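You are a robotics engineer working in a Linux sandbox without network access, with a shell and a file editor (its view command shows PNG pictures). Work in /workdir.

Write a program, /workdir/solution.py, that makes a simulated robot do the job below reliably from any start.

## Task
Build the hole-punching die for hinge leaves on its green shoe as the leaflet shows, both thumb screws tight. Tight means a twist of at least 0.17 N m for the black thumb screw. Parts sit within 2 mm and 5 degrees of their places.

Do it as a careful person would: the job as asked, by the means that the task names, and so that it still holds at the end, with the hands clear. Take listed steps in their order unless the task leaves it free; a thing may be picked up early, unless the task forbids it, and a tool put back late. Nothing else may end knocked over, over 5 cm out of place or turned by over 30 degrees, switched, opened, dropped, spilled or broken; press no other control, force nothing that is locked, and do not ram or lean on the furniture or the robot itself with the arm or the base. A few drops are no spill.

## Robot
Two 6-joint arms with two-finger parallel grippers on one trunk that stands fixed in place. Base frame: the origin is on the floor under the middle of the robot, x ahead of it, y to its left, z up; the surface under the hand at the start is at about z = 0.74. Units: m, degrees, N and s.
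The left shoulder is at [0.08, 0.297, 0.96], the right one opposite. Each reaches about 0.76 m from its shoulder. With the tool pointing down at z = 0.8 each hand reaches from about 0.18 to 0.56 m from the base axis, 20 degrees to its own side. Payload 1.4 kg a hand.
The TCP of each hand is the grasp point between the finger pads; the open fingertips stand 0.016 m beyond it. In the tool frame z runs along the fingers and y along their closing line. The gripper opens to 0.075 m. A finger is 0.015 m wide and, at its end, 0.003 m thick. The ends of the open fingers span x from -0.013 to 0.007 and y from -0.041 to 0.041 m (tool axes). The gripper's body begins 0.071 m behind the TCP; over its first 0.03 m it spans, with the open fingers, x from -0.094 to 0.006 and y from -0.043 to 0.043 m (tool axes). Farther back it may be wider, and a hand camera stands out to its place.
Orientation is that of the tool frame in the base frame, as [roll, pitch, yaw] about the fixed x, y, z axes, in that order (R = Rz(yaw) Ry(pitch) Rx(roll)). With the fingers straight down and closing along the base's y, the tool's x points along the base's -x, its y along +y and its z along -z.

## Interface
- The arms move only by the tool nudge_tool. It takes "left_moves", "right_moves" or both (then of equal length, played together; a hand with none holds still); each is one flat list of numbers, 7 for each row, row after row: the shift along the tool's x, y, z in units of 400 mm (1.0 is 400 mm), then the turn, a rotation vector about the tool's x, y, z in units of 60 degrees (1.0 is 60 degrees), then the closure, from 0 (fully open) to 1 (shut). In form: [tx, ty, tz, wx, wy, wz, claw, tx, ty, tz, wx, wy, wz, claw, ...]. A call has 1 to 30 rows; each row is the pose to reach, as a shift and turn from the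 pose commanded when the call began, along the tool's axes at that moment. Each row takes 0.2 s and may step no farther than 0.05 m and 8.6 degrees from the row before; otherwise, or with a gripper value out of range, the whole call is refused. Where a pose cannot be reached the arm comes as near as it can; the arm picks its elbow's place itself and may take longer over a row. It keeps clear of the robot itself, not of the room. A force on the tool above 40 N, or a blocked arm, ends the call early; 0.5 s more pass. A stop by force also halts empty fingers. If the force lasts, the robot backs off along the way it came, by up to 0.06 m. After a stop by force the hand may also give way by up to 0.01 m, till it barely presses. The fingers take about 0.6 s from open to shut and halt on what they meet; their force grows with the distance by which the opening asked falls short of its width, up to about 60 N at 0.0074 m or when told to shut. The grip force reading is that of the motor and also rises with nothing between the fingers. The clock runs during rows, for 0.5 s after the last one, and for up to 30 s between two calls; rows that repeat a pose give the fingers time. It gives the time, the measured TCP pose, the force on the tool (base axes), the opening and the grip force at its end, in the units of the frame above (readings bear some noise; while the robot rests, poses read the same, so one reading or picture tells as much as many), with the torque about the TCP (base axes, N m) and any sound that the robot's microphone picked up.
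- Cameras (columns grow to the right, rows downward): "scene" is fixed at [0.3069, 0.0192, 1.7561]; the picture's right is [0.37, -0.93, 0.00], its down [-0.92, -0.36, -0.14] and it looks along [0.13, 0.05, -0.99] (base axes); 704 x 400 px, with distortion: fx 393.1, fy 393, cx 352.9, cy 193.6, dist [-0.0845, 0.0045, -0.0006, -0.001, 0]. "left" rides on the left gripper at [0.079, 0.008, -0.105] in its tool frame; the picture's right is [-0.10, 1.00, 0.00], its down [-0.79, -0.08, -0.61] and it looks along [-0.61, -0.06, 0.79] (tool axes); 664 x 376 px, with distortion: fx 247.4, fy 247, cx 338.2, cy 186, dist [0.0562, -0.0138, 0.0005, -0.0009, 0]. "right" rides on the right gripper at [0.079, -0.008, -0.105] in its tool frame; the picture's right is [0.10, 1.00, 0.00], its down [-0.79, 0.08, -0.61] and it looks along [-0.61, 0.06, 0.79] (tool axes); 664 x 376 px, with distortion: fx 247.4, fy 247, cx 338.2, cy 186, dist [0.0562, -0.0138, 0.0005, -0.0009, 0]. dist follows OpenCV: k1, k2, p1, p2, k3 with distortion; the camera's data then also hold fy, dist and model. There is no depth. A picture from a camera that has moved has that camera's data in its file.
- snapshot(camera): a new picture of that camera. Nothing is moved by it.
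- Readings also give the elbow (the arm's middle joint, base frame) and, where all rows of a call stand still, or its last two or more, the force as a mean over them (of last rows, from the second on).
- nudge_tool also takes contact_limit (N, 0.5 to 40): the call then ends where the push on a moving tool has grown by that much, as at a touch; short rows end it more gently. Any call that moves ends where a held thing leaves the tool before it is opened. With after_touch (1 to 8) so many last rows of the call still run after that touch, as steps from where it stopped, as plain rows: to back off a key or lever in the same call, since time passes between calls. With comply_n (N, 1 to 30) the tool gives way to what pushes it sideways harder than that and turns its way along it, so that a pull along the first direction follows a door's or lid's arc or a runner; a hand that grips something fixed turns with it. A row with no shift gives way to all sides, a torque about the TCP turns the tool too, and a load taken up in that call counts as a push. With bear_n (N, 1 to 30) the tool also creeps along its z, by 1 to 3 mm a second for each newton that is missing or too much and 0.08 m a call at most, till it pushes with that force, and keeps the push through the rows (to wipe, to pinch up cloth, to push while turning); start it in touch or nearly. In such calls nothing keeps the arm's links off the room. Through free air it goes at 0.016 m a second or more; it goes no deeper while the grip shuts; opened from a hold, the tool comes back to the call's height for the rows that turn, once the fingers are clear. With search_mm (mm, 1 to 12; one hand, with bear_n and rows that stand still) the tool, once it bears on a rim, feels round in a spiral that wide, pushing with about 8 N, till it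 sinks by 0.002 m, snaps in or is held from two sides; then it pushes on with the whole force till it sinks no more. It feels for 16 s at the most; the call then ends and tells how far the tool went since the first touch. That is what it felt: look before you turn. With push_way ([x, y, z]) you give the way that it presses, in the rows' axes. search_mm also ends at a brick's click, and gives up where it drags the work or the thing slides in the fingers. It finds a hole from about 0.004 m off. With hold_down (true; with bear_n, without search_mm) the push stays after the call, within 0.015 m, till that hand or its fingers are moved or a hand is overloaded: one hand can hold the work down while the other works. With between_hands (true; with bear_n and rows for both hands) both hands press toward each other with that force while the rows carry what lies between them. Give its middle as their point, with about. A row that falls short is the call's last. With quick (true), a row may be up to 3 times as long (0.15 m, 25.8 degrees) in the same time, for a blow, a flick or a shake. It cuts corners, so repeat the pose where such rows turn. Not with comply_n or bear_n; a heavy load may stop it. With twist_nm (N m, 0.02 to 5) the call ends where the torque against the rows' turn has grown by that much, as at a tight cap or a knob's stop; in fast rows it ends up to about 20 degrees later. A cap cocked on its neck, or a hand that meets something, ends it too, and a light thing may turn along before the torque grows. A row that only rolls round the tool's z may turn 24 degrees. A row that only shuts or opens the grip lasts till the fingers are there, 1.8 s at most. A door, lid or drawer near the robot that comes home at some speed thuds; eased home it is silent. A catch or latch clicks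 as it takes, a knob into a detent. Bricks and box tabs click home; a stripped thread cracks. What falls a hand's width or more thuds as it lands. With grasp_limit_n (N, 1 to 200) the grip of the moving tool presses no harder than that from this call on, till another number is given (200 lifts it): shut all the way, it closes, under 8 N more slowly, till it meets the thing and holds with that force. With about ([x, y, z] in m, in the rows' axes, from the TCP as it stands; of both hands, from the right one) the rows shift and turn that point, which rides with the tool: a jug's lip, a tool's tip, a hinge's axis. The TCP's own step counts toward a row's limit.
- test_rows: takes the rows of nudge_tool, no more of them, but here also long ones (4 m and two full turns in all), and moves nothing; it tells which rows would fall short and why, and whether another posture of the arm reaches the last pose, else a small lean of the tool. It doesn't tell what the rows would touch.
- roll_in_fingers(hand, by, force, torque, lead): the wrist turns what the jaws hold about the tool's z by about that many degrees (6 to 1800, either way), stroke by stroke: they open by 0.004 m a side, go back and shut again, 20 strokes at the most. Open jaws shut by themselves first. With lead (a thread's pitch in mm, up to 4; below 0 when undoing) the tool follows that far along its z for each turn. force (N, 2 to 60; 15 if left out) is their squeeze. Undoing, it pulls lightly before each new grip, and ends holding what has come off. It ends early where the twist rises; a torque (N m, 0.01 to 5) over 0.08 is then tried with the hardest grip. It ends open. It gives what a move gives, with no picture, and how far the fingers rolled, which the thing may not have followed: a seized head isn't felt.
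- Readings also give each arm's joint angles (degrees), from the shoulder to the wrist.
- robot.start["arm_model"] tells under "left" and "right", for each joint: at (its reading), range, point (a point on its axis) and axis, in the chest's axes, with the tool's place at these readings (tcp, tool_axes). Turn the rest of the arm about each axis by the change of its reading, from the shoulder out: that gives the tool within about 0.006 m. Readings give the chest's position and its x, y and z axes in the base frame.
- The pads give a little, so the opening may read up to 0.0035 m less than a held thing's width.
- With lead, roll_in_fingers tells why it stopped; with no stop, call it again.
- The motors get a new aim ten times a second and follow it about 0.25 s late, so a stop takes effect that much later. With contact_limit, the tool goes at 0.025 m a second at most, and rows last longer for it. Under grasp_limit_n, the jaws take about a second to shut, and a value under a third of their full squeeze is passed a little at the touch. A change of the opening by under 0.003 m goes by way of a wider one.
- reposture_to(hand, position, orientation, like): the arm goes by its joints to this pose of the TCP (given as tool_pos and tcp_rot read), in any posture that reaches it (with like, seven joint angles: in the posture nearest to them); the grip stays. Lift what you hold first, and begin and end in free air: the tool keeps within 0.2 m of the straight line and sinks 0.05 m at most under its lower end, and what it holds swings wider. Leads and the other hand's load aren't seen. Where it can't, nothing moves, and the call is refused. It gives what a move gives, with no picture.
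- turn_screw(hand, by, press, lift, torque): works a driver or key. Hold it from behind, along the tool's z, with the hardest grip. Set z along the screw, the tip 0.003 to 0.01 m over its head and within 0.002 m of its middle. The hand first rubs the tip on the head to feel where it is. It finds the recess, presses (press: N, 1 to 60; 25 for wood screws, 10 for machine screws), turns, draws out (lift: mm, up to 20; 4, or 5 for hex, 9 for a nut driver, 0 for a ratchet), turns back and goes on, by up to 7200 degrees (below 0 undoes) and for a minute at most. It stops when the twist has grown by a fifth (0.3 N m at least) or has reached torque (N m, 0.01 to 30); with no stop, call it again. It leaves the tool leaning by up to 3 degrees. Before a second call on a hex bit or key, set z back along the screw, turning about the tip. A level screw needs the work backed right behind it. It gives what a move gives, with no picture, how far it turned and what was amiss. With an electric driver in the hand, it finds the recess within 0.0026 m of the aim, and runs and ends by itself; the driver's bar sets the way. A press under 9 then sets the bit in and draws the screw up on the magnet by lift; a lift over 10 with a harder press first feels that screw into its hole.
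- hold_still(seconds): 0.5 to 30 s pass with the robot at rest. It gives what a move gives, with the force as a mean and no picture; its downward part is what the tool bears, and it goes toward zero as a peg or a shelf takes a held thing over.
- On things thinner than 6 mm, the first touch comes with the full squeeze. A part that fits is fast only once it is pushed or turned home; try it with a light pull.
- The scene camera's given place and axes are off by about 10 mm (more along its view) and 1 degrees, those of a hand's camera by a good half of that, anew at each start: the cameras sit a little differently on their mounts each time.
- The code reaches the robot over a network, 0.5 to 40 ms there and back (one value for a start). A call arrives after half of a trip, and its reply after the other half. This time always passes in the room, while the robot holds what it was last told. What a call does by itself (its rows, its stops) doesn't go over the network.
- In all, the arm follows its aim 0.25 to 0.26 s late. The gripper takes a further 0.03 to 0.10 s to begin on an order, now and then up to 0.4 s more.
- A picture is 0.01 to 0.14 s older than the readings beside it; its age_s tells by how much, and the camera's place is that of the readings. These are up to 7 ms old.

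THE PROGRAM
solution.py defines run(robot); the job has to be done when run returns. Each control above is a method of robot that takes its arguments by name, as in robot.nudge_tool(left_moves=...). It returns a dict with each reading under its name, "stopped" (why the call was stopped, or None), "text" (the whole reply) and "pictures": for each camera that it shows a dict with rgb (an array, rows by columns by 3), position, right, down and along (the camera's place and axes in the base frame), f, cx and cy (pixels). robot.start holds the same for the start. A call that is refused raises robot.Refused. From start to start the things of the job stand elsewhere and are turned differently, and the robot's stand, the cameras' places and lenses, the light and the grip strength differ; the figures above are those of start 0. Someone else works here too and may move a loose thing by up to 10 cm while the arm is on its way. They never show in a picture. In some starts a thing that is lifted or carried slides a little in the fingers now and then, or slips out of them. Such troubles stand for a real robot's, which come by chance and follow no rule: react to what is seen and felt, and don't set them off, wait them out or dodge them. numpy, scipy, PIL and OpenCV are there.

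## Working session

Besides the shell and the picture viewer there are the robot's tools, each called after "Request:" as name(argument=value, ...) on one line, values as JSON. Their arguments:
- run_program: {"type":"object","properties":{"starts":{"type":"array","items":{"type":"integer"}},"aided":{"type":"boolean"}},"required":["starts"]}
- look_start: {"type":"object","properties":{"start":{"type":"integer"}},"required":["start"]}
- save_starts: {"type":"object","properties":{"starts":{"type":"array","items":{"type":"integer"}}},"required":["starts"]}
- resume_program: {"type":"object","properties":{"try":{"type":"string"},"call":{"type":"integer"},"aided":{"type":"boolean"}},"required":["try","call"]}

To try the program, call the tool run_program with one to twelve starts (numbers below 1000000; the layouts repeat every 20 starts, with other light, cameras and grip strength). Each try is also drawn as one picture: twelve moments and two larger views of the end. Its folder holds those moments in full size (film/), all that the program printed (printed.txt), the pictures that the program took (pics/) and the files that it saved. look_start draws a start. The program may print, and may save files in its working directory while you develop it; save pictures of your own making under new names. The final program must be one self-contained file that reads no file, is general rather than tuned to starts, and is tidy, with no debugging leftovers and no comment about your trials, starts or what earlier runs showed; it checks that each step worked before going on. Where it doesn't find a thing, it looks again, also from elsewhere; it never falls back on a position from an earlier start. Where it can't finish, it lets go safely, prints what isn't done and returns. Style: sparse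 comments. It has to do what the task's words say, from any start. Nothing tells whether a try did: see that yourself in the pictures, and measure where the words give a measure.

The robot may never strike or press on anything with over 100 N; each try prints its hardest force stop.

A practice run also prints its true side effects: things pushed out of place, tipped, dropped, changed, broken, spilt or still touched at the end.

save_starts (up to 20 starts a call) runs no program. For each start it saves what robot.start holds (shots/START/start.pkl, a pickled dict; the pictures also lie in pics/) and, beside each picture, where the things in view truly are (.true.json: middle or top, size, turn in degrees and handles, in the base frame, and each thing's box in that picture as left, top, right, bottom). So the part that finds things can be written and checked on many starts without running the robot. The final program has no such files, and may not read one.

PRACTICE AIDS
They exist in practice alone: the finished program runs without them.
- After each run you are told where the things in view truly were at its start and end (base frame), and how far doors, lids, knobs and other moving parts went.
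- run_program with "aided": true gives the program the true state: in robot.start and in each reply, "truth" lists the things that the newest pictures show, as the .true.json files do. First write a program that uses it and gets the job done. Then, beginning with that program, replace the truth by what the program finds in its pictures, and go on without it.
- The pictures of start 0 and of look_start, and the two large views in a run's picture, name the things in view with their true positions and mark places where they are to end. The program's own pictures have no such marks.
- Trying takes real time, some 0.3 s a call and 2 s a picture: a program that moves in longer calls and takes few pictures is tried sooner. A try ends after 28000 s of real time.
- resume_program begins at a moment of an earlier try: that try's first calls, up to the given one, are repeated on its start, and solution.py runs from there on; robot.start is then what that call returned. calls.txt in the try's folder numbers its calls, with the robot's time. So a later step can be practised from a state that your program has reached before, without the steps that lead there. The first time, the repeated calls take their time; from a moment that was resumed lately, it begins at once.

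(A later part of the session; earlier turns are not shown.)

```bash
cd /workdir; cat src/c_arm.py
```

```text
# ---------------------------------------------------------------- arms

OFFSET, SAG, PLAY, GAIN, DRIFT, BASE, MOUNT = (slice(6 * i, 6 * i + 6) for i in range(7))
DRIFT_SIGMA = np.array([.05, .05, .07, .1, .1, .1])
STIFFNESS = np.array([80, 80, 80, 10, 10, 10.]) * DEG
HAND_SOLIDS = [Solid(corners((-94, 8), (-48, 48), (-69, -150))), Solid(corners((66, 100), (-26, 26), (-95, -126))),
               Solid(corners((8, 70), (-16, 16), (-103, -121)))]
FULL_OPENING = .075
GRIP = 45
# A joint trails its command by friction, friction under load, an offset and sag under load.
LEAD = np.array([[.42, 0, 0, 0], [.9, .06, -.1, 0], [.7, .04, -.2, 0], [.8, 0, -.1, 0], [.7, 0, 0, 0], [.62, 0, 0, 0]])
LEAD_SIGMA = np.array([[.1, 0, .05, 0], [.3, .04, .2, .04], [.2, .05, .2, .05], [.2, .1, .2, .2], [.15, .1, .1, .2], [.15, .1, .1, .2]])
LEAD_SCATTER = np.array([.06, .25, .2, .15, .15, .15])


class Trouble(Exception):
    pass


class State:
    """What the motors of one arm read."""

    def __init__(self, q, lag, opening, force):
        self.q, self.lag, self.opening, self.force = q, lag, opening, force


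class Arm:
    def __init__(self, robot, world, name):
        self.robot, self.world, self.name = robot, world, name
        self.side = 1 if name == 'left' else -1
        self.errors = np.zeros(42)
        self.errors[SAG] = [.05, .03, .03, .4, .4, .3]
        self.errors[PLAY] = [.14, .04, .02, .04, .1, .08]
        sigma = np.r_[[1, 1, 1.3, 1.8, 1.5, 1.5], [.02, .06, .15, .3, .3, .2], [.03, .03, .03, .04, .04, .04],
                      [.006] * 6, DRIFT_SIGMA, [.003] * 3, [.003] * 3, [.004] * 3, [.007] * 3]
        self.slot = world.add_states(np.diag(sigma ** 2))
        world.arms.append(self)
        along = unit(np.array([-.6094, -.0597 * self.side, .7906]))
        down = unit(cross(along, np.array([-.0975 * self.side, .9952, 0])))
        self.mount = np.array([.079, .0076 * self.side, -.1045]), np.c_[cross(down, along), down, along]
        self.lead = LEAD.copy()
        self.lead_covariance = [np.diag(sigma ** 2) for sigma in LEAD_SIGMA]
        self.adrift = True
        self.held = None
        self.claw = 0.
        self.state = None
        self.read(robot.start)
        self.command = self.state.q.copy()

    # What is known about the pose

    def read(self, reply, force=np.zeros(3)):
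        q = np.delete(reply[self.name + '_joint angles'], 2)
        p, R, points, axes = forward(self.side, q)
        read_R = Rotation.from_euler('xyz', reply[self.name + '_tcp_rot'], degrees=True).as_matrix()
        weight = 1 / np.array([1e-4] * 3 + [1e-3] * 3)
        J = jacobian(p, points, axes) * weight[:, None]
        miss = np.r_[reply[self.name + '_tool_pos'] - p, rotvec(read_R @ R.T)] * weight
        q = q + np.linalg.solve(J.T @ J + np.eye(6) / .04 ** 2, J.T @ miss)
        lag = np.zeros(6) if self.state is None else self.lag_at(q)
        if self.state is not None:
            self.wander(q - self.state.q)
        self.state = State(q, lag, reply[self.name + '_grip_width'], force + self.weight())
        self.felt = np.array(reply.get(self.name + '_mean force', reply[self.name + '_wrist_force']))

    def weight(self):
        return -9.8 * UP * (self.held.shape.mass if self.held else 0)

    def lag_at(self, q, state=None):
        """Where each joint stands in its backlash, from -1 to 1, once it has gone to q."""
        state = state or self.state
        return np.clip(state.lag + (q - state.q) / np.maximum(self.errors[PLAY], .03), -1, 1)

    def wander(self, step):
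        """Lets the part of the joint errors that follows no rule change with the way gone."""
        if abs(step).max() < .01:
            return
        kept = np.exp(-norm(step) / 25 - .02)
        k = slice(self.slot.start + DRIFT.start, self.slot.start + DRIFT.stop)
        P = self.world.P
        P[k] *= kept
        P[:, k] *= kept
        P[k, k] += np.diag(DRIFT_SIGMA ** 2 * (1 - kept ** 2))
        self.errors[DRIFT] *= kept

    def correct(self, change):
        self.errors += change[self.slot]

    def error_terms(self, state):
        p, R, points, axes = forward(self.side, state.q)
        torque = gravity_torque(R, points, axes) + (cross(p - points, state.force) * axes).sum(1)
        return np.array([np.ones(6), torque, -state.lag, state.q - [0, 60, 80, 20, 90, 0], np.ones(6)])

    def joint_errors(self, terms):
        return (self.errors[:DRIFT.stop].reshape(5, 6) * terms).sum(0)

    def base(self):
        R = rot(self.errors[BASE][3:])
        return self.errors[BASE][:3] + self.shoulder - R @ self.shoulder, R

    @property
    def shoulder(self):
        return np.array([.06, .3 * self.side, .96])

    def tool(self, state=None):
        """True pose of the tool, and its twist for a change of the filter's state."""
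        state = state or self.state
        if not hasattr(state, 'terms'):
            state.terms = self.error_terms(state)
        p, R, points, axes = forward(self.side, state.q + self.joint_errors(state.terms))
        A = np.zeros((6, len(self.world.P)))
        own = A[:, self.slot]
        own[:, :DRIFT.stop] = np.tile(jacobian(p, points, axes), 5) * state.terms.ravel()
        own[:, BASE] = lever(p - self.shoulder)
        shift, turn = self.base()
        return turn @ p + shift, turn @ R, A

    def camera_in_tool(self):
        return self.mount[0] + self.errors[MOUNT][:3], rot(self.errors[MOUNT][3:]) @ self.mount[1]

    def camera(self, state=None):
        p, R, A = self.tool(state)
        cp, cR = self.camera_in_tool()
        A = lever(R @ cp) @ A
        A[:, self.slot][:, MOUNT] = twice(R)
        return p + R @ cp, R @ cR, A

    def solids(self, state=None, whole=True):
        state = state or self.state
        p, R, _ = self.tool(state)
        fingers = [(solid, p + R[:, 1] * sign * state.opening / 2, R) for sign in (1, -1) for solid in FINGER_SOLIDS[sign]]
        return fingers + [(solid, p, R) for solid in HAND_SOLIDS if whole]

    def joints_for(self, p, R, before=None):
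        """The readings at which the tool truly has this pose."""
        shift, turn = self.base()
        true = inverse(self.side, turn.T @ (p - shift), turn.T @ R)
        if np.isnan(true).any():
            raise Trouble('a pose is out of reach')
        before = before or self.state
        terms = self.error_terms(State(true - self.errors[OFFSET], before.lag, 0, self.weight()))
        free = true - self.joint_errors(terms)
        lag = np.where(abs(free - before.q) > .03, np.sign(free - before.q), before.lag)
        return State(free + self.errors[PLAY] * (lag - before.lag), lag, before.opening, self.weight())

    def look(self):
        return View(self.robot.snapshot(camera=self.name)['pictures'][self.name], self)

    def calibrate_mount(self, views):
        """Finds how the camera sits on the hand from the fingers' outline in the mean of some pictures."""
        view = views[-1]
        mean = View({'rgb': np.mean([v.rgb for v in views], 0).astype(np.uint8), 'f': view.focal[0], 'fy': view.focal[1],
                     'cx': view.centre[0], 'cy': view.centre[1], 'dist': view.dist}, self)
        mean.state = view.state
        lines = []
        for sign in (1, -1):
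            V = (FINGER_OUTLINE + [0, view.state.opening / MM / 2, 0]) * [1, sign, 1]
            lines += [segment(V[i], V[i + 1], 2.5) for i in (0, 1, 2, 4, 5, 6)]
        lines = np.vstack(lines) * MM
        for _ in range(3):
            mean.locate()
            outline = Outline(mean, None, self.tool(view.state), lines, np.zeros(len(lines), bool))
            outline.prepare()
            change, learnt = self.world.align([outline])
            self.world.correct(change)
        self.world.P -= (learnt + learnt.T) / 2
        mean.outlines = [outline]
        return mean

    # Motion

    def send(self, commands, force=np.zeros(3), claws=None, **options):
        """Plays joint commands as rows, cut into steps that the tool accepts."""
        rows, before = [], self.command
        last = forward(self.side, before)[:2]
        for q, claw in zip(commands, claws or [self.claw] * len(commands)):
            p, R = forward(self.side, q)[:2]
            count = int(max(norm(p - last[0]) / .045, norm(rotvec(last[1].T @ R)) / DEG / 7.8)) + 1
            rows += [(before + (q - before) * (k + 1) / count, claw) for k in range(count)]
            before, last, self.claw = q, (p, R), claw
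        for i in range(0, len(rows), 30):
            p0, R0 = forward(self.side, self.command)[:2]
            moves = []
            for q, claw in rows[i:i + 30]:
                p, R = forward(self.side, q)[:2]
                moves += [*(R0.T @ (p - p0) / .4), *(rotvec(R0.T @ R) / DEG / 60), claw]
            reply = self.robot.nudge_tool(**{self.name + '_moves': [float(x) for x in moves]}, **options)
            self.command = q
            self.read(reply, force)
            if reply['stopped'] or 'out of reach' in reply['text']:
                self.command, self.adrift = self.rest(self.state.q), True
                raise Trouble(reply['stopped'] or 'the arm fell short')
        return reply

    def reposture(self, q):
        """Goes to joint readings by an absolute order, after which the commanded pose is known again."""
        p, R = forward(self.side, q)[:2]
        orientation = Rotation.from_matrix(R).as_euler('xyz', degrees=True)
        self.read(self.robot.reposture_to(hand=self.name, position=p.tolist(), orientation=orientation.tolist(),
                                          like=np.insert(q, 2, 0).tolist()))
        self.command, self.adrift = q, False

    def allows(self, path):
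        """Whether the robot's own body leaves room for these joint readings."""
        p0, R0 = forward(self.side, self.command)[:2]
        poses = [forward(self.side, q)[:2] for q in path]
        moves = [float(x) for p, R in poses for x in (*(R0.T @ (p - p0) / .4), *(rotvec(R0.T @ R) / DEG / 60), self.claw)]
        try:
            text = self.robot.test_rows(**{self.name + '_moves': moves})['text']
        except self.robot.Refused:
            return True
        return "robot's body" not in text

    def give(self, q, force):
        """By how much the joints yield to a force on the tool."""
        p, _, points, axes = forward(self.side, q)
        return (cross(p - points, force) * axes).sum(1) / STIFFNESS

    def lead_terms(self, q, way):
        _, R, points, axes = forward(self.side, q)
        torque = gravity_torque(R, points, axes)
        return np.c_[way, way * abs(torque), np.ones(6), torque]

    def rest(self, q, way=np.zeros(6)):
        """The command under which the joints come to q, going this way against their friction."""
        return q + (self.lead_terms(q, way) * self.lead).sum(1) - self.give(q, self.weight())

    def learn_lead(self, command, way, distance):
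        q = self.state.q
        terms, miss = self.lead_terms(q, way), command - self.rest(q, way)
        dev('lead', self.name, q, way, distance, command + self.give(q, self.weight()) - q, terms, miss)  # DEV
        for j in np.flatnonzero((distance > 1) & (abs(miss) < 1.5)):
            spread = self.lead_covariance[j] @ terms[j]
            gain = spread / (terms[j] @ spread + LEAD_SCATTER[j] ** 2)
            self.lead[j] += gain * miss[j]
            self.lead_covariance[j] -= np.outer(gain, spread)

    def leading(self, path, push=0.):
        """Commands that take the joints through a path of readings while the tool pushes down."""
        commands, way, distance, before = [], np.zeros(6), np.zeros(6), self.state.q
        for q in path:
            moving = abs(q - before) > .03
            distance = np.where(moving, abs(q - before) + distance * (np.sign(q - before) == way), distance)
            way, before = np.where(moving, np.sign(q - before), way), np.where(moving, q, before)
            commands.append(self.rest(q, way) - self.give(q, push * UP))
        return commands, way, distance

    def follow(self, path, hold=3, trim=0., free=True):
        """Goes through joint readings and eases the motors there. Returns by how much the joints fell short."""
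        commands, way, distance = self.leading(path)
        commands = [c + trim for c in commands]
        self.send(commands + commands[-1:] * hold + [self.rest(path[-1])])
        if free and hold >= 2:
            self.learn_lead(commands[-1], way, distance)
        return path[-1] - self.state.q

    def line(self, poses, step=.035, turn=6., state=None):
        """Joint readings along straight lines through true poses."""
        state = state or self.state
        p0, R0, _ = self.tool(state)
        path = []
        for p, R in poses:
            w = rotvec(R0.T @ R)
            count = int(max(norm(p - p0) / step, norm(w) / DEG / turn)) + 1
            for t in (np.arange(count) + 1) / count:
                state = self.joints_for(p0 + (p - p0) * t, R0 @ rot(w * t), state)
                path.append(state.q)
            p0, R0 = p, R
        return path

    def press(self, force, down=0.):
        """Pushes straight down with about this force, following the part by up to down."""
        p, R, _ = self.tool()
        path = self.line([(p - down * UP, R)], 4 * MM) if down else [self.state.q]
        way = np.sign(-self.give(path[0], UP)) * [0, 1, 0, 0, 0, 0]
        commands = self.leading(path, force)[0] if down else [self.rest(path[0], way) - self.give(path[0], force * UP)]
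        ramp = [self.command + (commands[0] - self.command) * t for t in (.4, .7)]
        self.send(ramp + commands + commands[-1:] * 2, force * UP)

    def ease(self):
        self.send([(self.command + self.rest(self.state.q)) / 2] + [self.rest(self.state.q)] * 2)

    def set_opening(self, opening):
        self.claw = float(np.clip(1 - opening / FULL_OPENING, 0, 1))

    def grip(self, opening, force=GRIP):
        self.set_opening(opening)
        self.send([self.command] * 2, grasp_limit_n=force)
```

```bash
cd /workdir; cat src/d_find.py; cat src/e_plan.py
```

```text
# ---------------------------------------------------------------- finding things

# The two colour differences of each kind, and how far they stray.
COLOURS = {'shoe': (-33, 6, 12), 'rack': (9, 22, 9), 'tray': (9, 22, 9), 'leaflet': (-4, 0, 12), 'bush': (13, 50, 20),
           'spring': (62, 32, 25), 'top plate': (-30, -52, 20), 'die plate': (-7, -8, 8), 'punch plate': (-4, 0, 9),
           'screw': (-6, -7, 9), 'punch': (-4, 0, 15), 'dowel': (0, 6, 20), 'pillar': (0, 6, 20)}
FIXTURES = {'shoe': SHOE_TOP, 'rack': SHOE_TOP, 'tray': .758, 'leaflet': TABLE}
SPOTS = {'shoe': corners((-25, 25), (-60, 60), (0,)), 'rack': corners((-40, 25), (-60, 50), (0,)),
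         'tray': corners((-100, 0, 100), (-85, 85), (-12,)), 'leaflet': corners((5,), (-30, 0, 30), (9.4,))}
RACK_DEPTH = .014


def colour_match(kind, pixels):
    red, yellow, spread = COLOURS[kind]
    bright = pixels[..., 0] > 490 if kind == 'leaflet' else 1
    return bright * np.exp(-((pixels[..., 1] - red) ** 2 + (pixels[..., 2] - yellow) ** 2) / (2 * spread ** 2))


def colour_spots(kind):
    shape = SHAPES[kind]
    if kind in SPOTS:
        return SPOTS[kind] * MM
    if shape.round:
        return np.outer([.3, .55, .8], UP) * shape.height
    return corners((-.3, .3), (-.35, 0, .35), (1,)) * [shape.width, shape.length, shape.height]


class Search:
    """Looks for things in several views at once, leaving out what the known things explain."""

    def __init__(self, world, views, middle=(.5, 0), half=(.32, .6)):
        self.world, self.views = world, views
        self.middle, self.half = np.array(middle[:2]), np.array(half)
        self.refresh()

    def refresh(self):
        self.fields, self.masks = {}, {}
        placed = [b for b in self.world.bodies if not b.holder]
        self.relief = Relief([b for b in placed if not b.shape.round])
        for view in self.views:
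            mask = view.inside(np.indices(view.size[::-1])[::-1].transpose(1, 2, 0)).astype(np.uint8)
            known = [(s, *b.pose()[:2]) for b in placed if b.kind not in FIXTURES for s in b.shape.solids]
            for solid, p, R in view.fingers + known:
                C = (solid.points @ R.T + p - view.p) @ view.R
                if C[:, 2].min() > .01:
                    hull = cv2.convexHull(view.pixel(C).round().astype(np.int32))
                    cv2.fillConvexPoly(mask, hull, 0)
                    cv2.polylines(mask, [hull], True, 0, 3)
            for body in placed:
                if body.kind in FIXTURES:
                    lines = body.shape.lines
                    ends = (lines[:, None, :3] + lines[:, None, 3:] * [[-.5], [.5]]) @ body.R.T + body.p
                    ends = ends[((ends - view.p) @ view.R[:, 2] > .03).all(1)]
                    cv2.polylines(mask, list(view.project(ends).round().astype(np.int32)), False, 0, 2)
            self.masks[view] = mask.astype(np.float32)

    def field(self, view, blur):
        if (view, blur) not in self.fields:
            mask = self.masks[view][..., None]
            edges = cv2.GaussianBlur(view.edge_field(.6) * mask, (0, 0), blur) * np.hypot(blur, 1)
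            self.fields[view, blur] = np.dstack([edges, mask])
        return self.fields[view, blur]

    def worth(self, view, P, size):
        """How much a view tells about things of this size at P."""
        C = (P - view.p) @ view.R
        distance = norm(C, axis=-1)
        near = (abs(view.pixel(C) - view.centre) < view.size / 2 + (250 * size / distance)[..., None]).all(-1)
        return np.minimum((.25 + size) / distance, 1.3) ** 2 * (near & (C[..., 2] > .03) & (distance < .56 + size))

    def colour(self, kind, P, R):
        spots = P[:, None] + colour_spots(kind) @ R.transpose(0, 2, 1)
        total, weight = np.zeros(len(P)), np.full(len(P), .1)
        for view in self.views:
            w = self.worth(view, P, SHAPES[kind].reach)
            k = np.flatnonzero(w)
            uv = view.project(spots[k])
            seen = sample(self.masks[view], uv)[..., 0] * w[k, None]
            total[k] += (seen * colour_match(kind, sample(view.image, uv))).mean(1)
            weight[k] += seen.mean(1)
        return total / weight

    def edges(self, kind, P, R, blur):
        """How well the views bear out the outline at each of these poses."""
        shape = SHAPES[kind]
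        total, weight = np.zeros(len(P)), np.full(len(P), min(.7, .15 * len(self.views)))
        floor = np.minimum(self.relief.height(P), P[:, 2] + RACK_DEPTH + 3 * MM) if shape.round else None
        for view in self.views:
            w = self.worth(view, P, shape.reach)
            k = np.flatnonzero(w)
            if not len(k):
                continue
            lines, shown, spin = shape.sketch(apply(R[k].transpose(0, 2, 1), view.p - P[k]))
            to_camera = (view.R.T @ R[k] @ yawed(spin / DEG)).transpose(0, 2, 1).astype(np.float32)
            C = lines[..., :3] @ to_camera + ((P[k] - view.p) @ view.R).astype(np.float32)[:, None]
            step = lines[..., 3:] @ to_camera
            if shape.round:
                shown = lines[..., 2] * R[k, 2, 2, None] > (floor[k] - P[k, 2] - 2 * MM)[:, None] - 9 * (R[k, 2, 2, None] < .95)
            tx, ty = (step[..., i] - C[..., i] / C[..., 2] * step[..., 2] for i in (0, 1))
            length = np.hypot(tx, ty) + 1e-9
            field = sample(self.field(view, blur), view.pixel(C))
            seen = field[..., 2] * shown * (C[..., 2] > .02) * length
            scale = w[k] / ((length * shown).sum(1) + 1e-9)
            total[k] += scale * (seen * (field[..., 0] * (ty * ty - tx * tx) - field[..., 1] * 2 * tx * ty) / length ** 2).sum(1)
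            weight[k] += scale * seen.sum(1)
        return total / weight

    def score(self, kind, P, R, blur):
        return self.edges(kind, P, R, blur) * (.4 + .6 * np.minimum(1.5 * self.colour(kind, P, R), 1))

    def grid(self, step):
        x, y = (np.arange(m - h, m + h, step) for m, h in zip(self.middle, self.half))
        P = np.stack(np.broadcast_arrays(x[:, None], y, 0), -1).reshape(-1, 3)
        P[:, 2] = self.relief.height(P)
        return P

    def cluttered(self, step, count, heights):
        """The places on the table and the flat things over which most unexplained edges show."""
        P = self.grid(step)
        for leaflet in self.world.all('leaflet'):
            P = P[leaflet.shape.solids[0].distance((P - leaflet.p) @ leaflet.R) > 4 * MM]
        total, weight = np.zeros(len(P)), np.full(len(P), .2)
        for view in self.views:
            mask = self.masks[view]
            clutter = cv2.GaussianBlur(norm(view.edge_field(.6), axis=2) * mask, (0, 0), 4)
            w = self.worth(view, P, .02)
            k = np.flatnonzero(w)
            found = sample(np.dstack([np.sqrt(clutter), mask]), view.project(P[k, None] + np.outer(heights, UP)))
            total[k] += w[k] * found.prod(2).mean(1)
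            weight[k] += w[k] * found[..., 1].mean(1)
        return P[np.argsort(-total / weight)[:count]]

    def climb(self, kind, P, R, shift, turn, blurs):
        """Improves poses by trial, shifting them and turning them about their middles."""
        random, centre, count = self.world.random, SHAPES[kind].centre, 40
        for i, blur in enumerate(blurs):
            noise = random.normal(size=(len(P), count, 6)) * .7 ** i * (random.random((len(P), count, 6)) < .6)
            noise[:, 0] = 0
            turns = Rotation.from_rotvec((noise[..., 3:] * turn * DEG).reshape(-1, 3)).as_matrix()
            Rs = R.repeat(count, 0) @ turns
            Ps = ((P + R @ centre)[:, None] + noise[..., :3] * shift * MM).reshape(-1, 3) - Rs @ centre
            scores = self.edges(kind, Ps, Rs, blur).reshape(-1, count)
            best = scores.argmax(1) + count * np.arange(len(P))
            P, R = Ps[best], Rs[best]
        return P, R

    def best(self, kind, P, R, shift, turn, blurs, count):
        """The few best poses, after improving those that stand out among the given ones."""
        colour = self.colour(kind, P, R)
        P, R = P[colour > .2], R[colour > .2]
        if not len(P):
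            return []
        scores = np.concatenate([self.score(kind, P[i:i + 4000], R[i:i + 4000], blurs[0]) for i in range(0, len(P), 4000)])
        middles, chosen = P + R @ SHAPES[kind].centre, []
        while len(chosen) < count and scores.max() > .03:
            chosen.append(scores.argmax())
            scores[norm(middles - middles[chosen[-1]], axis=1) < .014] = 0
        if not chosen:
            return []
        P, R = self.climb(kind, P[chosen], R[chosen], shift, turn, blurs)
        return sorted(zip(self.score(kind, P, R, 1), [kind] * len(P), P, R), key=lambda found: -found[0])

    def fixture(self, kind, yaws):
        P = self.grid(10 * MM) * [1, 1, 0] + FIXTURES[kind] * UP
        P = P[self.colour(kind, P, np.tile(yawed(np.mean(yaws)), (len(P), 1, 1))) > .3]
        P, R = P.repeat(len(yaws), 0), np.tile(yawed(yaws), (len(P), 1, 1))
        return self.best(kind, P, R, [5, 8, 0], [0, 0, 2], (4, 4, 4, 2, 2, 2, 1, 1), 8)

    def resting(self, kind, places, turns):
        """Poses with each of the turns and the middle over each of the places."""
        shape = SHAPES[kind]
        offset = -(turns @ shape.centre) * [1, 1, 0] - np.outer(shape.lowest(turns), UP)
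        return (places[:, None] + offset).reshape(-1, 3), np.tile(turns, (len(places), 1, 1))

    def plate(self, kind, everywhere):
        places = self.grid(8 * MM)
        places[:, 2] = self.relief.height(places, .04)
        places = places[places[:, 2] < .8]
        if not everywhere:
            places = places[abs(places[:, 2] - FIXTURES['tray']) < 2 * MM]
        places = places[self.colour(kind, *self.resting(kind, places, EYE[None])) > .1]
        turns = yawed(np.arange(0, 180, 7.5) if everywhere else np.arange(-15, 16, 5))
        free = everywhere * np.array([4, 7])
        return self.best(kind, *self.resting(kind, places, turns), [4, 4, 4 * everywhere], [*free, 3],
                         (4, 4, 4, 2, 2, 2, 2, 1, 1, 1), 8)

    def standing(self, kind, places):
        return self.best(kind, *self.resting(kind, places, EYE[None]), [1.5, 1.5, .5], [3, 3, 0], (2, 2, 1, 1, 1), 12)

    def in_rack(self, kind):
        P = np.array([rack.point(x * MM, y * MM, -RACK_DEPTH) for rack in self.world.all('rack')
                      for x, y, r in RACK_HOLES if abs(r * MM - MM - SHAPES[kind].shaft) < .1 * MM]).reshape(-1, 3)
        return self.best(kind, P, np.tile(EYE, (len(P), 1, 1)), [.7, .7, 0], [2, 2, 0], (2, 1, 1), 9)

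    def fallen(self, kind, places):
        shape = SHAPES[kind]
        turns = yawed(np.arange(0, 180 if shape.even else 360, 15)) @ turned(1, shape.lying)
        turns = turns if shape.even else np.vstack([turns, turned(1, [180])])
        return self.best(kind, *self.resting(kind, places, turns), [2.5, 2.5, 2], [7, 7, 0], (3, 3, 2, 2, 2, 1, 1, 1), 12)

    def adopt(self, found, wanted, least):
        """Takes the best finds into the world while their kind is wanted and nothing else explains them."""
        for score, kind, p, R in sorted(found, key=lambda f: -f[0]):
            if score > least and kind in wanted and self.is_free(kind, p, R):
                score = self.score(kind, p[None], R[None], 1)[0]
                if score > least:
                    self.world.add(kind, p, R, 2, 2 if SHAPES[kind].round else 1).score = score
                    wanted.remove(kind)
                    self.refresh()

    def is_free(self, kind, p, R):
        middle = p + R @ SHAPES[kind].centre
        return all(solid.distance((middle - b.pose()[0]) @ b.pose()[1]) > 4 * MM
                   for b in self.world.bodies if b.kind not in FIXTURES for solid in b.shape.solids)

    def parts(self, wanted):
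        """Finds what it can of the wanted kinds, and strikes those from the list."""
        for everywhere in (False, True):
            for kind in [k for k in wanted if not SHAPES[k].round and (everywhere or k != 'top plate')]:
                self.adopt(self.plate(kind, everywhere), wanted, .4)
        self.adopt([f for k in {'pillar', 'dowel'} & set(wanted) for f in self.in_rack(k)], wanted, .12)
        for least in (.42, .25):
            places = self.cluttered(3 * MM, 9000, (.008, .018, .036))
            self.adopt([f for k in sorted(set(wanted)) if SHAPES[k].round for f in self.standing(k, places)], wanted, least)
            if wanted and (least < .4 or len(wanted) > 9):
                continue
            places = self.cluttered(5 * MM, 800, (.006,))
            self.adopt([f for k in sorted(set(wanted)) if SHAPES[k].round for f in self.fallen(k, places)], wanted, least + .05)


# ---------------------------------------------------------------- planning

def finger_points():
    """Points on the back of one finger, in its own frame."""
    points = []
    for z in (16, 12, 7, 1, -6, -14, -23, -33, -45, -58, -71):
        back, thick = np.interp(z, (-71, -10.5, 16), (-84, -30, -7)), np.interp(z, (-71, -10.5, 16), (33, 7.8, 2.8))
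        points += [(x, thick, z) for x in np.linspace(back, 6, int((6 - back) / 9) + 2)] + [(back, 0, z), (6, 0, z)]
    return np.array(points) * MM


FINGER_POINTS = finger_points()
HAND_POINTS = MM * np.vstack([corners(np.linspace(-94, 8, 8), np.linspace(-45, 45, 7), (-70,)),
                              corners((-94, 8), np.linspace(-48, 48, 7), (-88, -106, -125, -150)),
                              corners((-60, -26), (-48, 48), (-100, -150)), corners((20, 35, 50), (-14, 14), (-103,)),
                              corners((66, 83, 100), (-24, -8, 8, 24), (-95, -126)),
                              corners((-85, -44, 0, 35), (-35, 0, 35), (-175, -215))])
ARM_SPHERES = np.array([(0, 0, 0), (-10, 0, -45), (0, 0, -90), (-70, 0, -90), (85, 0, -115), (0, 0, -166), (-44, 0, -166)]) * MM
ARM_RADII = np.array([20, 40, 50, 50, 30, 45, 40, 40, 40, 40, 40]) * MM
ARM_GAP = .04
NO_WAY = 1e3


def both_fingers(opening):
    points = FINGER_POINTS + [0, opening / 2, 0]
    return np.vstack([points, points * [1, -1, 1]])


def placed(points, p, R):
    return points.astype(np.float32) @ R.swapaxes(-1, -2).astype(np.float32) + p[..., None, :].astype(np.float32)


def depth_in(relief, X, margin):
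    """How far each set of points must rise to clear the things by this margin."""
    return (relief.height(X, margin) - X[..., 2]).max(-1)


def spheres(side, q, p, R):
    """Centres of spheres that cover hand, wrist and forearm."""
    hand = placed(ARM_SPHERES, p, R)
    out = yawed(-side * q[..., 0])[..., 0]
    upper, last = (np.sin(a * DEG)[..., None] * out + np.cos(a * DEG)[..., None] * UP for a in (q[..., 1], q[..., 1:4].sum(-1)))
    elbow, wrist = np.array([.06, .3 * side, .96]) + .02 * out + .264 * upper, hand[..., -1, :] - .074 * last
    return np.concatenate([hand] + [(wrist + (elbow - wrist) * t)[..., None, :] for t in (0, .25, .5, .75)], -2)


def spheres_along(arm, path):
    poses = [forward(arm.side, q)[:2] for q in path]
    return spheres(arm.side, np.array(path), np.array([p for p, _ in poses]), np.array([R for _, R in poses]))


def gap_between(many, others):
    """For each pose of one arm, the least gap to any of the poses of the other."""
    radii = np.tile(ARM_RADII, len(others))
    return (norm(many[:, :, None] - others.reshape(-1, 3), axis=-1) - ARM_RADII[:, None] - radii).min((1, 2))


def trunk_room(centres):
    """Roughly how far wrist and camera stay from the trunk."""
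    wrist, camera = centres[..., 6, :], centres[..., 4, :]
    return np.minimum(np.hypot(wrist[..., 0] - .12, np.maximum(wrist[..., 2] - .97, 0) * .6) - .125,
                      np.hypot(camera[..., 0] - .09, np.maximum(.88 - camera[..., 2], 0)) - .06)


def posture_cost(arm, p, R, lift):
    """How awkward tool poses are for an arm, which must also rise by lift."""
    q = inverse(arm.side, p, R)
    room = np.minimum(joint_room(q), joint_room(inverse(arm.side, p + lift * UP, R)))
    q = np.nan_to_num(q)
    trunk = trunk_room(spheres(arm.side, q, p, R))
    tilt = lean(-R[..., 2])
    cost = (tilt / 35) ** 2 * (1 + (R[..., 2, 0] > 0)) + (q[..., 5] / 90) ** 2 + (np.maximum(16 - room, 0) / 6) ** 2
    cost += np.maximum(.015 - trunk, 0) * 100 + np.maximum(-arm.side * p[..., 1], 0) * 5
    return np.where((room > 4) & (trunk > -.03), cost, NO_WAY)


class Grasps:
    """Ways to hold a part: tool poses in its frame, each of which may be spun about its z."""

    def __init__(self, p, R, cost, spins):
        self.p, self.R, self.cost, self.spins = p, R, cost, yawed(spins)

    @classmethod
    def of_kind(cls, kind):
        shape = SHAPES[kind]
        if shape.round:
            widest = shape.pieces[(shape.pieces[:, ::2] == shape.radius).all(1)][0]
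            bearing_line = np.outer(np.arange(widest[1], widest[3], .5 * MM), UP)
            options = [(tool_axes(0, tilt), UP * (shape.height - depth * MM), tip, 0) for tilt in np.arange(-135, 136, 7.5)
                       for depth in (-6, -4, -2, 0, 2, 5, 8, 12) for tip in ((-1, 0, 8), (-4.5, 0, 13.5), (3.5, 0, 13.5))]
        else:
            bearing_line = corners((0,), np.arange(-80, 80, 2) * MM, np.arange(1, shape.height / MM, 2) * MM)
            options = [(turned(1, roll) @ tool_axes(90, tilt), np.array([0, along, rise + abs(roll) * .4]) * MM,
                        (-.5 + 6.5 * np.sign(tilt), 0, 16), (along / 14) ** 2 + abs(roll) / 2)
                       for tilt in np.arange(-30, 46, 7.5) for along in range(-60, 61, 15) for rise in (2, 4) for roll in (-20, -10, 0, 10, 20)]
        R = np.array([o[0] for o in options])
        p = np.array([point - turn @ tip * MM for turn, point, tip, _ in options])
        x, _, z = np.moveaxis((bearing_line - p[:, None]) @ R / MM, -1, 0)
        inset = np.minimum(np.minimum(6 - x, 16 - z), (x + 7 + .87 * (16 - z)) * .75)
        contact = (np.clip(inset / 2 + .5, 0, 1) * (z > -12)).sum(1) * (.5 if shape.round else .25)
        cost = np.array([o[3] for o in options]) + (12 / np.maximum(contact, 1)) ** 2
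        good = contact > 4.2
        return cls(p[good], R[good], cost[good], np.arange(0, 360, 10 if shape.round else 180))

    @classmethod
    def in_hand(cls, body):
        return cls((-body.p @ body.R)[None], body.R.T[None], np.zeros(1), np.arange(0, 360, 5 if body.shape.round else 180))

    def only(self, chosen):
        return Grasps(self.p[chosen], self.R[chosen], self.cost[chosen], bearing(self.spins[..., 0]))

    def at(self, p, R):
        """Tool poses for every grasp and spin."""
        turn = (R @ self.spins)[None]
        return p + apply(turn, self.p[:, None]), turn @ self.R[:, None]


def width_of(shape):
    return 2 * shape.radius if shape.round else shape.width


class Station:
    """A pose at which a part is taken or left, with the cost of each way of holding it there."""

    def __init__(self, world, body, p, R, lift, taking):
        self.world, self.body, self.p, self.R, self.lift, self.taking = world, body, p, R, lift, taking
        others = [b for b in world.bodies if b is not body and not b.holder]
        middle = p + R @ body.shape.centre
        self.near = Relief(others, middle, (.13, .17), MM)
        self.far = Relief(others, middle, (.3, .3), 3 * MM)
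        for solid in body.shape.solids:
            self.far.add(solid, p, R)
        self.gaps = (7 * MM, 3 * MM) if taking else (4 * MM, 2 * MM)

    def crowding(self, p, R):
        """The cost of nearness to other things, and the gap that the fingers should leave beside the part."""
        X = placed(HAND_POINTS, p, R)
        room = -depth_in(self.far, X, 6 * MM)
        cost = np.where(room > 2 * MM, np.maximum(.015 - room, 0) * 150 + (depth_in(self.far, X, 15 * MM) > 0), NO_WAY)
        best, gaps = np.full(len(p), NO_WAY), np.full(len(p), self.gaps[0])
        for gap, extra in zip(self.gaps, (0, 1.5)):
            k = np.flatnonzero((cost < NO_WAY) & (best > extra))
            X = placed(both_fingers(width_of(self.body.shape) + 2 * gap), p[k], R[k])
            room = -depth_in(self.near, X, MM)
            own = np.where(room > .4 * MM, extra + np.maximum(2 * MM - room, 0) * 500, NO_WAY)
            own += sum(weight * (depth_in(self.near, X, margin * MM) > 0) for margin, weight in ((2, 2), (4, 1), (8, .4)))
            gaps[k[own < best[k]]] = gap
            best[k] = np.minimum(best[k], own)
        return cost + best, gaps

    def costs(self, grasps):
        """Cost by arm, grasp and spin."""
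        p, R = grasps.at(self.p, self.R)
        total = np.full((2, *p.shape[:2]), NO_WAY)
        level = abs(R[..., 2, 1]) < (.3 if self.body.shape.round else .6 if self.taking else .06)
        usable = level & (R[..., 2, 2] < -.35) & (self.near.height(p) < p[..., 2] + 12 * MM)
        p, R = p[usable], R[usable]
        posture = np.array([posture_cost(arm, p, R, self.lift) for arm in self.world.arms])
        reached = posture.min(0) < NO_WAY
        posture[:, reached] += self.crowding(p[reached], R[reached])[0] + (R[reached, 2, 1] / .15) ** 2 * self.body.shape.round
        total[:, usable] = np.minimum(posture, NO_WAY)
        return total


def outer_points(arm):
    opening = max(arm.state.opening, (1 - arm.claw) * FULL_OPENING)
    points = [HAND_POINTS, both_fingers(opening)]
    if arm.held:
        shape = arm.held.shape
        points.append(np.vstack([shape.points, shape.lines[:, :3]]) @ arm.held.R.T + arm.held.p)
    return np.vstack(points)


def raised(arm, relief, p, R):
    """The lowest point above p, within reach, from which the hand and its load are free to move."""
    rise = depth_in(relief, placed(outer_points(arm), p, R), 15 * MM) + 12 * MM
    rises = np.linspace(np.clip(rise, 0, .2), 0, 12)
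    reached = joint_room(inverse(arm.side, p + np.outer(rises, UP), np.tile(R, (12, 1, 1)))) > 3
    return p + UP * rises[reached.argmax()] * reached.any()


def between(corners_of_path, step=5.):
    path = []
    for a, b in zip(corners_of_path, corners_of_path[1:]):
        count = int(abs(b - a).max() / step) + 1
        path += [a + (b - a) * (k + 1) / count for k in range(count)]
    return path


def crossing(arm, relief, start, goal):
    """Joint readings that lead over the things from one raised pose to another."""
    points, best = outer_points(arm), None
    lower = min(start[0][2], goal[0][2])
    for rise in (0, .025, .05, .08, .12, .17):
        for back in (0, .7) if rise else (0,):
            ends = []
            for p, R in (start, goal):
                up = max(lower + rise - p[2], 0)
                ends += [(p, R), (p + up * (UP - back * unit((p - arm.shoulder) * [1, 1, 0])), R)]
            if min(joint_room(inverse(arm.side, *pose)) for pose in ends[1::2]) < 3 and rise:
                continue
            turns = [arm.joints_for(*ends[k]).q for k in (0, 1, 3, 2)]
            samples = between(turns, 1.5)
            p, R = (np.array(x) for x in zip(*(arm.tool(State(q, arm.state.lag, 0, arm.weight()))[:2] for q in samples)))
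            depth = depth_in(relief, placed(points, p, R), 12 * MM) + 9 * MM
            trunk = trunk_room(spheres(arm.side, np.array(samples), p, R))
            cost = np.maximum(depth, 0).sum() * 10 + np.maximum(min(trunk[0], trunk[-1], 0) - trunk, 0).sum()
            if best is None or cost < best[0]:
                best = cost, between(turns[:2]) + between(turns[1:3], 6.5) + between(turns[2:]), depth.max()
            if cost == 0:
                return best[1]
    if best[2] > 8 * MM:
        raise Trouble('there is no free way')
    return best[1]


def in_sight(world, eye, targets, hands, ignore=()):
    """The share of the target points that nothing hides."""
    seen = np.ones(len(targets), bool)
    solids = [(solid, *b.pose()[:2]) for b in world.bodies if b not in ignore for solid in b.shape.solids]
    for solid, p, R in solids + hands:
        seen &= ~solid.hides((eye - p) @ R, (targets - p) @ R, -.3 * MM)
    return seen.mean()


def vantages(arm, relief, target, best_elevation):
    """Tool poses from which the arm's camera sees a point past its fingers, with their costs."""
    heading, elevation, distance, aside, above = (a.ravel() for a in np.meshgrid(
        np.arange(-120, 121, 15), (25, 35, 45, 55, 70), (.15, .19, .24, .3, .36), (-35, 0, 35), (14, 27)))
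    R = tool_axes(heading + aside, 52.4 + above - elevation)
    eyes = target - distance[:, None] * (yawed(heading) @ turned(1, elevation))[..., 0]
    p = eyes - R @ arm.mount[0]
    cost = posture_cost(arm, p, R, 0) * .3 + distance * 20 + ((elevation - best_elevation) / 25) ** 2 + abs(aside) / 100
    C = apply((R @ arm.mount[1]).swapaxes(1, 2), target - eyes)
    k = np.flatnonzero((cost < 100) & (abs(C[:, 1] / C[:, 2]) < .6))
    k = k[depth_in(relief, placed(outer_points(arm), p[k], R[k]), 24 * MM) < -.02]
    centres = spheres(arm.side, inverse(arm.side, p[k], R[k]), p[k], R[k])
    free = trunk_room(centres) > .01
    return p[k][free], R[k][free], eyes[k][free], cost[k][free], centres[free]
```

```bash
cd /workdir; cat lib/dbg.py lib/build.py lib/ex.py solution.py w/plan0.py; ls runs runs/017*/ | head -60
```

```text
import os; os.environ['OMP_NUM_THREADS']='1'; os.environ['OPENBLAS_NUM_THREADS']='1'
import pickle,time,numpy as np,cv2,build
cv2.setNumThreads(1)
M=build.load()
from main import *
np.set_printoptions(precision=3,suppress=True,linewidth=170)
NAMES={'guide pillar':'pillar','dowel':'dowel','red die spring':'spring','black die plate':'die plate','gold die bush':'bush','hole punch':'punch','silver punch plate':'punch plate','blue top plate':'top plate','black thumb screw':'screw'}
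def grid(ims,n,name='/workdir/w/a.png',s=1):
    ims=[np.ascontiguousarray(i) for i in ims]
    ims=[np.dstack([i]*3) if i.ndim==2 else i for i in ims]
    h=max(i.shape[0] for i in ims); w=max(i.shape[1] for i in ims)
    ims=[np.pad(i,((0,h-i.shape[0]),(0,w-i.shape[1]),(0,0))) for i in ims]
    while len(ims)%n: ims.append(np.zeros_like(ims[0]))
    g=np.vstack([np.hstack(ims[i:i+n]) for i in range(0,len(ims),n)])
    if s!=1: g=cv2.resize(g,None,fx=s,fy=s,interpolation=cv2.INTER_CUBIC if s>1 else cv2.INTER_AREA)
    cv2.imwrite(name,g[...,::-1])
def overlay(v,s=2,at=None,half=(80,60),dots=True,gain=1):
    im=cv2.resize(np.clip(v.rgb*float(gain),0,255).astype(np.uint8),None,fx=s,fy=s,interpolation=cv2.INTER_CUBIC)
    for o in getattr(v,'outlines',[]) if dots else []:
        v0=(v.p,v.R); 
        for u in (o.uv+o.shift@o.twist+.5)*s-.5: cv2.circle(im,(int(u[0]*16),int(u[1]*16)),10,(255,0,255) if o.fit>.2 else (255,255,0),-1,cv2.LINE_AA,4)
    if at is not None:
        u=(v.project(at) if len(at)==3 else np.array(at)); u=np.clip(u,half,v.size-half).astype(int)
        im=im[(u[1]-half[1])*s:(u[1]+half[1])*s,(u[0]-half[0])*s:(u[0]+half[0])*s]
    return im
class Log:
    def __init__(s,robot):
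        s.r=robot; s.log=[('start',{},robot.start)]; s.start=robot.start; s.Refused=robot.Refused; s.truth=robot.start.get('truth')
    def __getattr__(s,n):
        if n.startswith('__'): raise AttributeError(n)
        def f(**k):
            r=getattr(s.r,n)(**k); s.log.append((n,k,r)); s.truth=r.get('truth') or s.truth; return r
        return f
    def note(s,**k): s.log.append(('note',k,{}))
    def save(s): pickle.dump(s.log,open('log.pkl','wb'))
def seed(world,truth):
    pil=min([t['centre'] for t in truth if t['name']=='guide pillar'],key=lambda c:c[1]); sh=np.array([pil[0]-.03,pil[1]-.295,.762])
    shoe=world.add('shoe',sh,EYE,.01,.01)
    world.add('rack',sh+[-.02,.28,0],EYE,3,.3); world.add('tray',sh+[-.055,-.26,-.004],EYE,4,.3)
    for t in truth:
        k=NAMES.get(t['name'])
        if not k or t['tilt']>3: continue
        R=yawed(t['yaw']+90) if 'plate' in k else EYE
        world.add(k,np.array(t['centre'])-UP*SHAPES[k].height/2,R,.5,[.2,.2,.6] if t['tilt']==0 else 2)
    return shoe
import hashlib,traceback
Log.__getstate__=lambda s:{}
def key(r): return hashlib.md5(repr((round(r['t'],1),r['left_joint angles'],r['right_joint angles'])).encode()).hexdigest()[:10]
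def checkpoint(robot,obj,label=''):
    r=robot.hold_still(seconds=.5); n=sum(x[0] not in('note','start') for x in robot.log)+getattr(robot,'base',0)
    pickle.dump((n,obj),open(f'ck_{n}.pkl','wb')); print(f'[checkpoint {label}: call {n} t={r["t"]} cpu={time.process_time():.0f}]')
def restore(robot):
    robot.base=0
    if robot.start['t']==0: return None
    f='/workdir/runs/%s/ck_%s.pkl'%tuple(open('/workdir/resume.txt').read().split())
    robot.base,obj=pickle.load(open(f,'rb')); w=obj if isinstance(obj,World) else obj.world
    for a in w.arms: a.robot=robot; q=a.state.q; a.read(robot.start); print('resume diff',a.state.q-q)
    if hasattr(obj,'robot'): obj.robot=robot
    for b in w.bodies: b.shape=SHAPES[b.kind]
    return obj
def keep(robot,v,tag=''):
    robot.note(view=dict(tag=tag,rgb=v.rgb,p=v.p,R=v.R,focal=v.focal,centre=v.centre,dist=v.dist,side=v.arm.name,tool=v.arm.tool(v.state)[:2],
        bodies=[(b.kind,)+b.pose()[:2] for b in v.arm.world.bodies],dots=[(o.body.kind,o.fit,o.uv+o.shift@o.twist) for o in getattr(v,'outlines',[])]))
def kept(run):
    out=[]
    for n,k,r in pickle.load(open(f'/workdir/runs/{run}/log.pkl','rb')):
        if n=='note' and 'view' in k:
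            v=View.__new__(View); v.__dict__.update(k['view']); v.size=np.array(v.rgb.shape[1::-1]); v.cache={}; out.append(v)
    return out
def show(v,s=2,at=None,half=(80,60),dots=True,gain=1):
    im=cv2.resize(np.clip(v.rgb*float(gain),0,255).astype(np.uint8),None,fx=s,fy=s,interpolation=cv2.INTER_CUBIC)
    for k,f,uv in v.dots if dots else []:
        for u in (uv+.5)*s-.5: cv2.circle(im,(int(u[0]*16),int(u[1]*16)),9,(255,0,255) if f>.2 else (255,255,0),-1,cv2.LINE_AA,4)
    if at is not None:
        u=(v.project(np.array(at)) if len(at)==3 else np.array(at)); u=np.clip(u,half,v.size-half).astype(int)
        im=np.ascontiguousarray(im[(u[1]-half[1])*s:(u[1]+half[1])*s,(u[0]-half[0])*s:(u[0]+half[0])*s])
    cv2.putText(im,v.tag,(3,14),0,.45,(255,255,0),1,cv2.LINE_AA)
    return im

class Quiet:
    """send prints to out.txt so that the tool reply stays short"""
    def __enter__(s):
        import sys; s.old=sys.stdout; sys.stdout=open('out.txt','w',buffering=1)
    def __exit__(s,*a):
        import sys; sys.stdout.close(); sys.stdout=s.old

def replay_survey(run):
    log=pickle.load(open(f'/workdir/runs/{run}/log.pkl','rb'))
    class Rb: start=log[0][2]
    w=World(); A={n:Arm(Rb,w,n) for n in ('left','right')}; V={n:[] for n in A}
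    for n,k,r in log[1:]:
        if n=='nudge_tool':
            for s in A:
                if s+'_moves' in k: A[s].read(r)
        if n=='snapshot' and k['camera'] in A and len(V[k['camera']])<6: V[k['camera']].append(View(r['pictures'][k['camera']],A[k['camera']]))
    T={}
    for n,k,r in log:
        for t in r.get('truth') or []: T[t['name'],tuple(np.round(t['centre'],2))]=t
    return w,V,list(T.values())
def dev(*a): pass
M.dev=dev
import glob,os
def text(): return ''.join(open(f).read() for f in sorted(glob.glob('/workdir/src/[a-z]_*.py')))
def load():
    import types,sys
    m=types.ModuleType('main'); sys.modules['main']=m
    for f in sorted(glob.glob('/workdir/src/[a-z]_*.py')): exec(compile(open(f).read(),f,'exec'),m.__dict__)
    return m
from dbg import *
def see(robot,arm,tag='',bodies=None):
    v=arm.look(); f=arm.world.fit(v,bodies); keep(robot,v,tag); return f
def park(a): a.go(np.array([.27,.40*a.side,.98]),tool_axes(10*a.side,0),1,.045)
def radial(a,p): return bearing(p-a.shoulder)
def mintilt(a,p,h=None,lo=0):
    h=radial(a,p) if h is None else h
    for t in range(lo,60,2):
        if joint_room(inverse(a.side,np.array(p),tool_axes(h,t)))>8: return t
def boot(robot):
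    w=restore(robot)
    if w: return w
    w=World(); L,R=Arm(robot,w,'left'),Arm(robot,w,'right'); shoe=seed(w,robot.start['truth'])
    park(L); park(R)
    for a in (L,R):
        s=a.side; V=[]
        for p,h,t in (((.27,.28,.93),-5,0),((.45,.33,.92),0,0),((.43,.12,.90),-20,0),((.30,.08,.90),-30,0)):
            a.go(np.array(p)*[1,s,1],tool_axes(h*s,t),3,.045); V.append(a.look())
        park(a); m=a.calibrate_mount(V); print(a.name,'mount',a.errors[MOUNT]*1000,m.outlines[0].fit)
        for i,v in enumerate(V[::-1]):
            a.wander(np.full(6,10.))
            f=w.fit(v,[shoe] if i==0 else None); keep(robot,v,'survey'); print('  shoe fit',f.get(shoe))
        a.wander(np.full(6,10.))
    checkpoint(robot,w,'survey')
    return w
def settle(a,p,R,n=3,tol=.4*MM):
    for i in range(n):
        a.go(p,R,3 if i==0 else 4); e=a.tool()[0]-p; print('     settle',e*1000)
        if norm(e)<tol: break
def pin(body,z,point,axes,sigma):
    """measurement: body-frame point z lies at world point along given axes"""
    p,R,A=body.pose(); r=R[:,2]*z; axes=np.atleast_2d(axes)
    body.world.observe(axes@(lever(r)@A)[:3],axes@(point-p-r),sigma)
def inhand(b):
    P=b.world.P[b.slot,b.slot]; return 'foot %s axis %s sd %s'%((b.p*1000).round(1),np.degrees(np.arctan2(-b.R[:2,2],-b.R[2,2])).round(1),np.r_[np.sqrt(np.diag(P))[:3]*1000,np.sqrt(np.diag(P))[3:5]/DEG].round(2))
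def grasp(robot,a,b,h,t,g,width,limit=40,tip=(-.001,0,.008)):
    Rt=tool_axes(h,t); at=lambda:b.point(z=g)-Rt@tip
    a.claw=1-(width+.014)/.075
    a.follow(a.line([(np.r_[at()[:2],max(.89,at()[2]+.06)],Rt),(at()+UP*(b.shape.height-g+.02),Rt)]))
    print(' fit',see(robot,a,'pre').get(b)); a.go(at(),Rt,step=.012); print(' fit',see(robot,a,'at').get(b),(a.tool()[0]-at())*1000)
    if norm(a.tool()[0]-at())>1.2*MM: a.go(at(),Rt,4); print('  ',(a.tool()[0]-at())*1000)
    a.grip(0,limit,3); print(' opening',a.state.opening,robot.log[-1][2][a.name+'_grasp_force'])
    b.pass_to(a); a.held=b; b.loosen([.4,2,.3],[4,1,1])
    A=np.zeros((2,len(a.world.P))); r=b.R[:,2]*g; A[0,b.slot]=lever(r)[1]; A[1,b.slot]=np.r_[0,0,0,cross(b.R[:,2],EYE[1])]
    a.world.observe(A,-np.array([(b.p+r)[1],b.R[1,2]]),[.15*MM,.3*DEG]); print(' ',inhand(b))
def carry_pose(a,b,foot,h):
    """tool pose that has the held part upright with its foot there, heading h"""
    R0=tool_axes(h,20); Rt=rot(swing(R0@b.R[:,2],UP))@R0
    return foot-Rt@b.p,Rt
def observer(a,target,h,dist=.2,elev=35):
    Rt=tool_axes(h,38); d=yawed(h)@[np.cos(elev*DEG),0,-np.sin(elev*DEG)]
    return target-d*dist-Rt@a.mount[0],Rt
import sys; sys.path.insert(0,'/workdir/lib')
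from ex import *
VIEWS=(((.27,.37,.95),5,-12),((.46,.38,.93),0,0),((.41,.20,.95),40,0),((.45,.12,.93),-20,0),((.36,.22,.95),-60,0),((.30,.10,.95),-20,-12))
def run(robot):
    robot=Log(robot)
    with Quiet():
        try: main(robot)
        except Exception: traceback.print_exc(file=sys.stdout)
    robot.save()
def main(robot):
    w=World(); L,R=Arm(robot,w,'left'),Arm(robot,w,'right'); shoe=seed(w,robot.start['truth'])
    park(L); park(R)
    robot.note(scene=robot.snapshot(camera='scene')['pictures']['scene'])
    for a in (L,R):
        s=a.side; V=[]
        for p,h,t in VIEWS:
            a.go(np.array(p)*[1,s,1],tool_axes(h*s,t),3,.045); V.append(a.look())
        park(a); m=a.calibrate_mount(V); print(a.name,'mount',a.errors[MOUNT]*1000,m.outlines[0].fit)
        for i,v in enumerate(V[::-1]):
            a.wander(np.full(6,10.))
            f=w.fit(v,[shoe] if i==0 else None); keep(robot,v,'survey'); print('  shoe fit',f.get(shoe))
        a.wander(np.full(6,10.))
import sys; sys.path.insert(0,'/workdir/lib')
from dbg import *
import glob
ALL=['dowel']*2+['die plate']+['bush']*3+['pillar']*2+['spring']*2+['punch plate']+['punch']*3+['top plate']+['screw']*2
for run in [r.split('/')[-1] for r in sorted(glob.glob('/workdir/runs/01[67]_*'))]:
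    w,V,T=replay_survey(run)
    pil=min([t['centre'] for t in T if t['name']=='guide pillar'],key=lambda c:c[1]); sh=np.array([pil[0]-.03,pil[1]-.295,.762])
    shoe=w.add('shoe',sh,EYE,.01,.01)
    for a in w.arms: a.calibrate_mount(V[a.name])
    views=V['left'][::-1]+V['right'][::-1]
    for v in views: v.arm.wander(np.full(6,10.)); w.fit(v)
    S=Search(w,views)
    for k in ('rack','tray','leaflet'):
        f=S.fixture(k,np.arange(-28,29,4) if k=='leaflet' else [0]); w.add(k,*f[0][2:],2,.3)
    for v in views: v.arm.wander(np.full(6,10.)); w.fit(v)
    S.refresh(); want=list(ALL); S.parts(want)
    for v in views: v.arm.wander(np.full(6,10.)); w.fit(v)
    for a in w.arms: a.robot=None
    print(run,want,flush=True); pickle.dump(w,open(f'/workdir/w/world_{run[9:]}.pkl','wb'))
runs:
002_start1
003_start0
004_start0
005_start0
005_start13
005_start4
006_start0
006_start7
007_start0
007_start1
007_start2
008_start0
008_start6
009_start0
009_start13
010_start0
011_start0
012_start0
013_start0
014_start0
015_start5
016_start1
016_start12
016_start17
016_start7
017_start20
017_start22
017_start23
017_start25
017_start29
017_start31
017_start33
017_start36
017_start38
017_start39

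runs/017_start20/:
calls.txt
film
film.png
log.pkl
out.txt
pics
printed.txt
solution.py

runs/017_start22/:
calls.txt
film
film.png
log.pkl
out.txt
pics
printed.txt
solution.py

runs/017_start23/:
calls.txt
film
```

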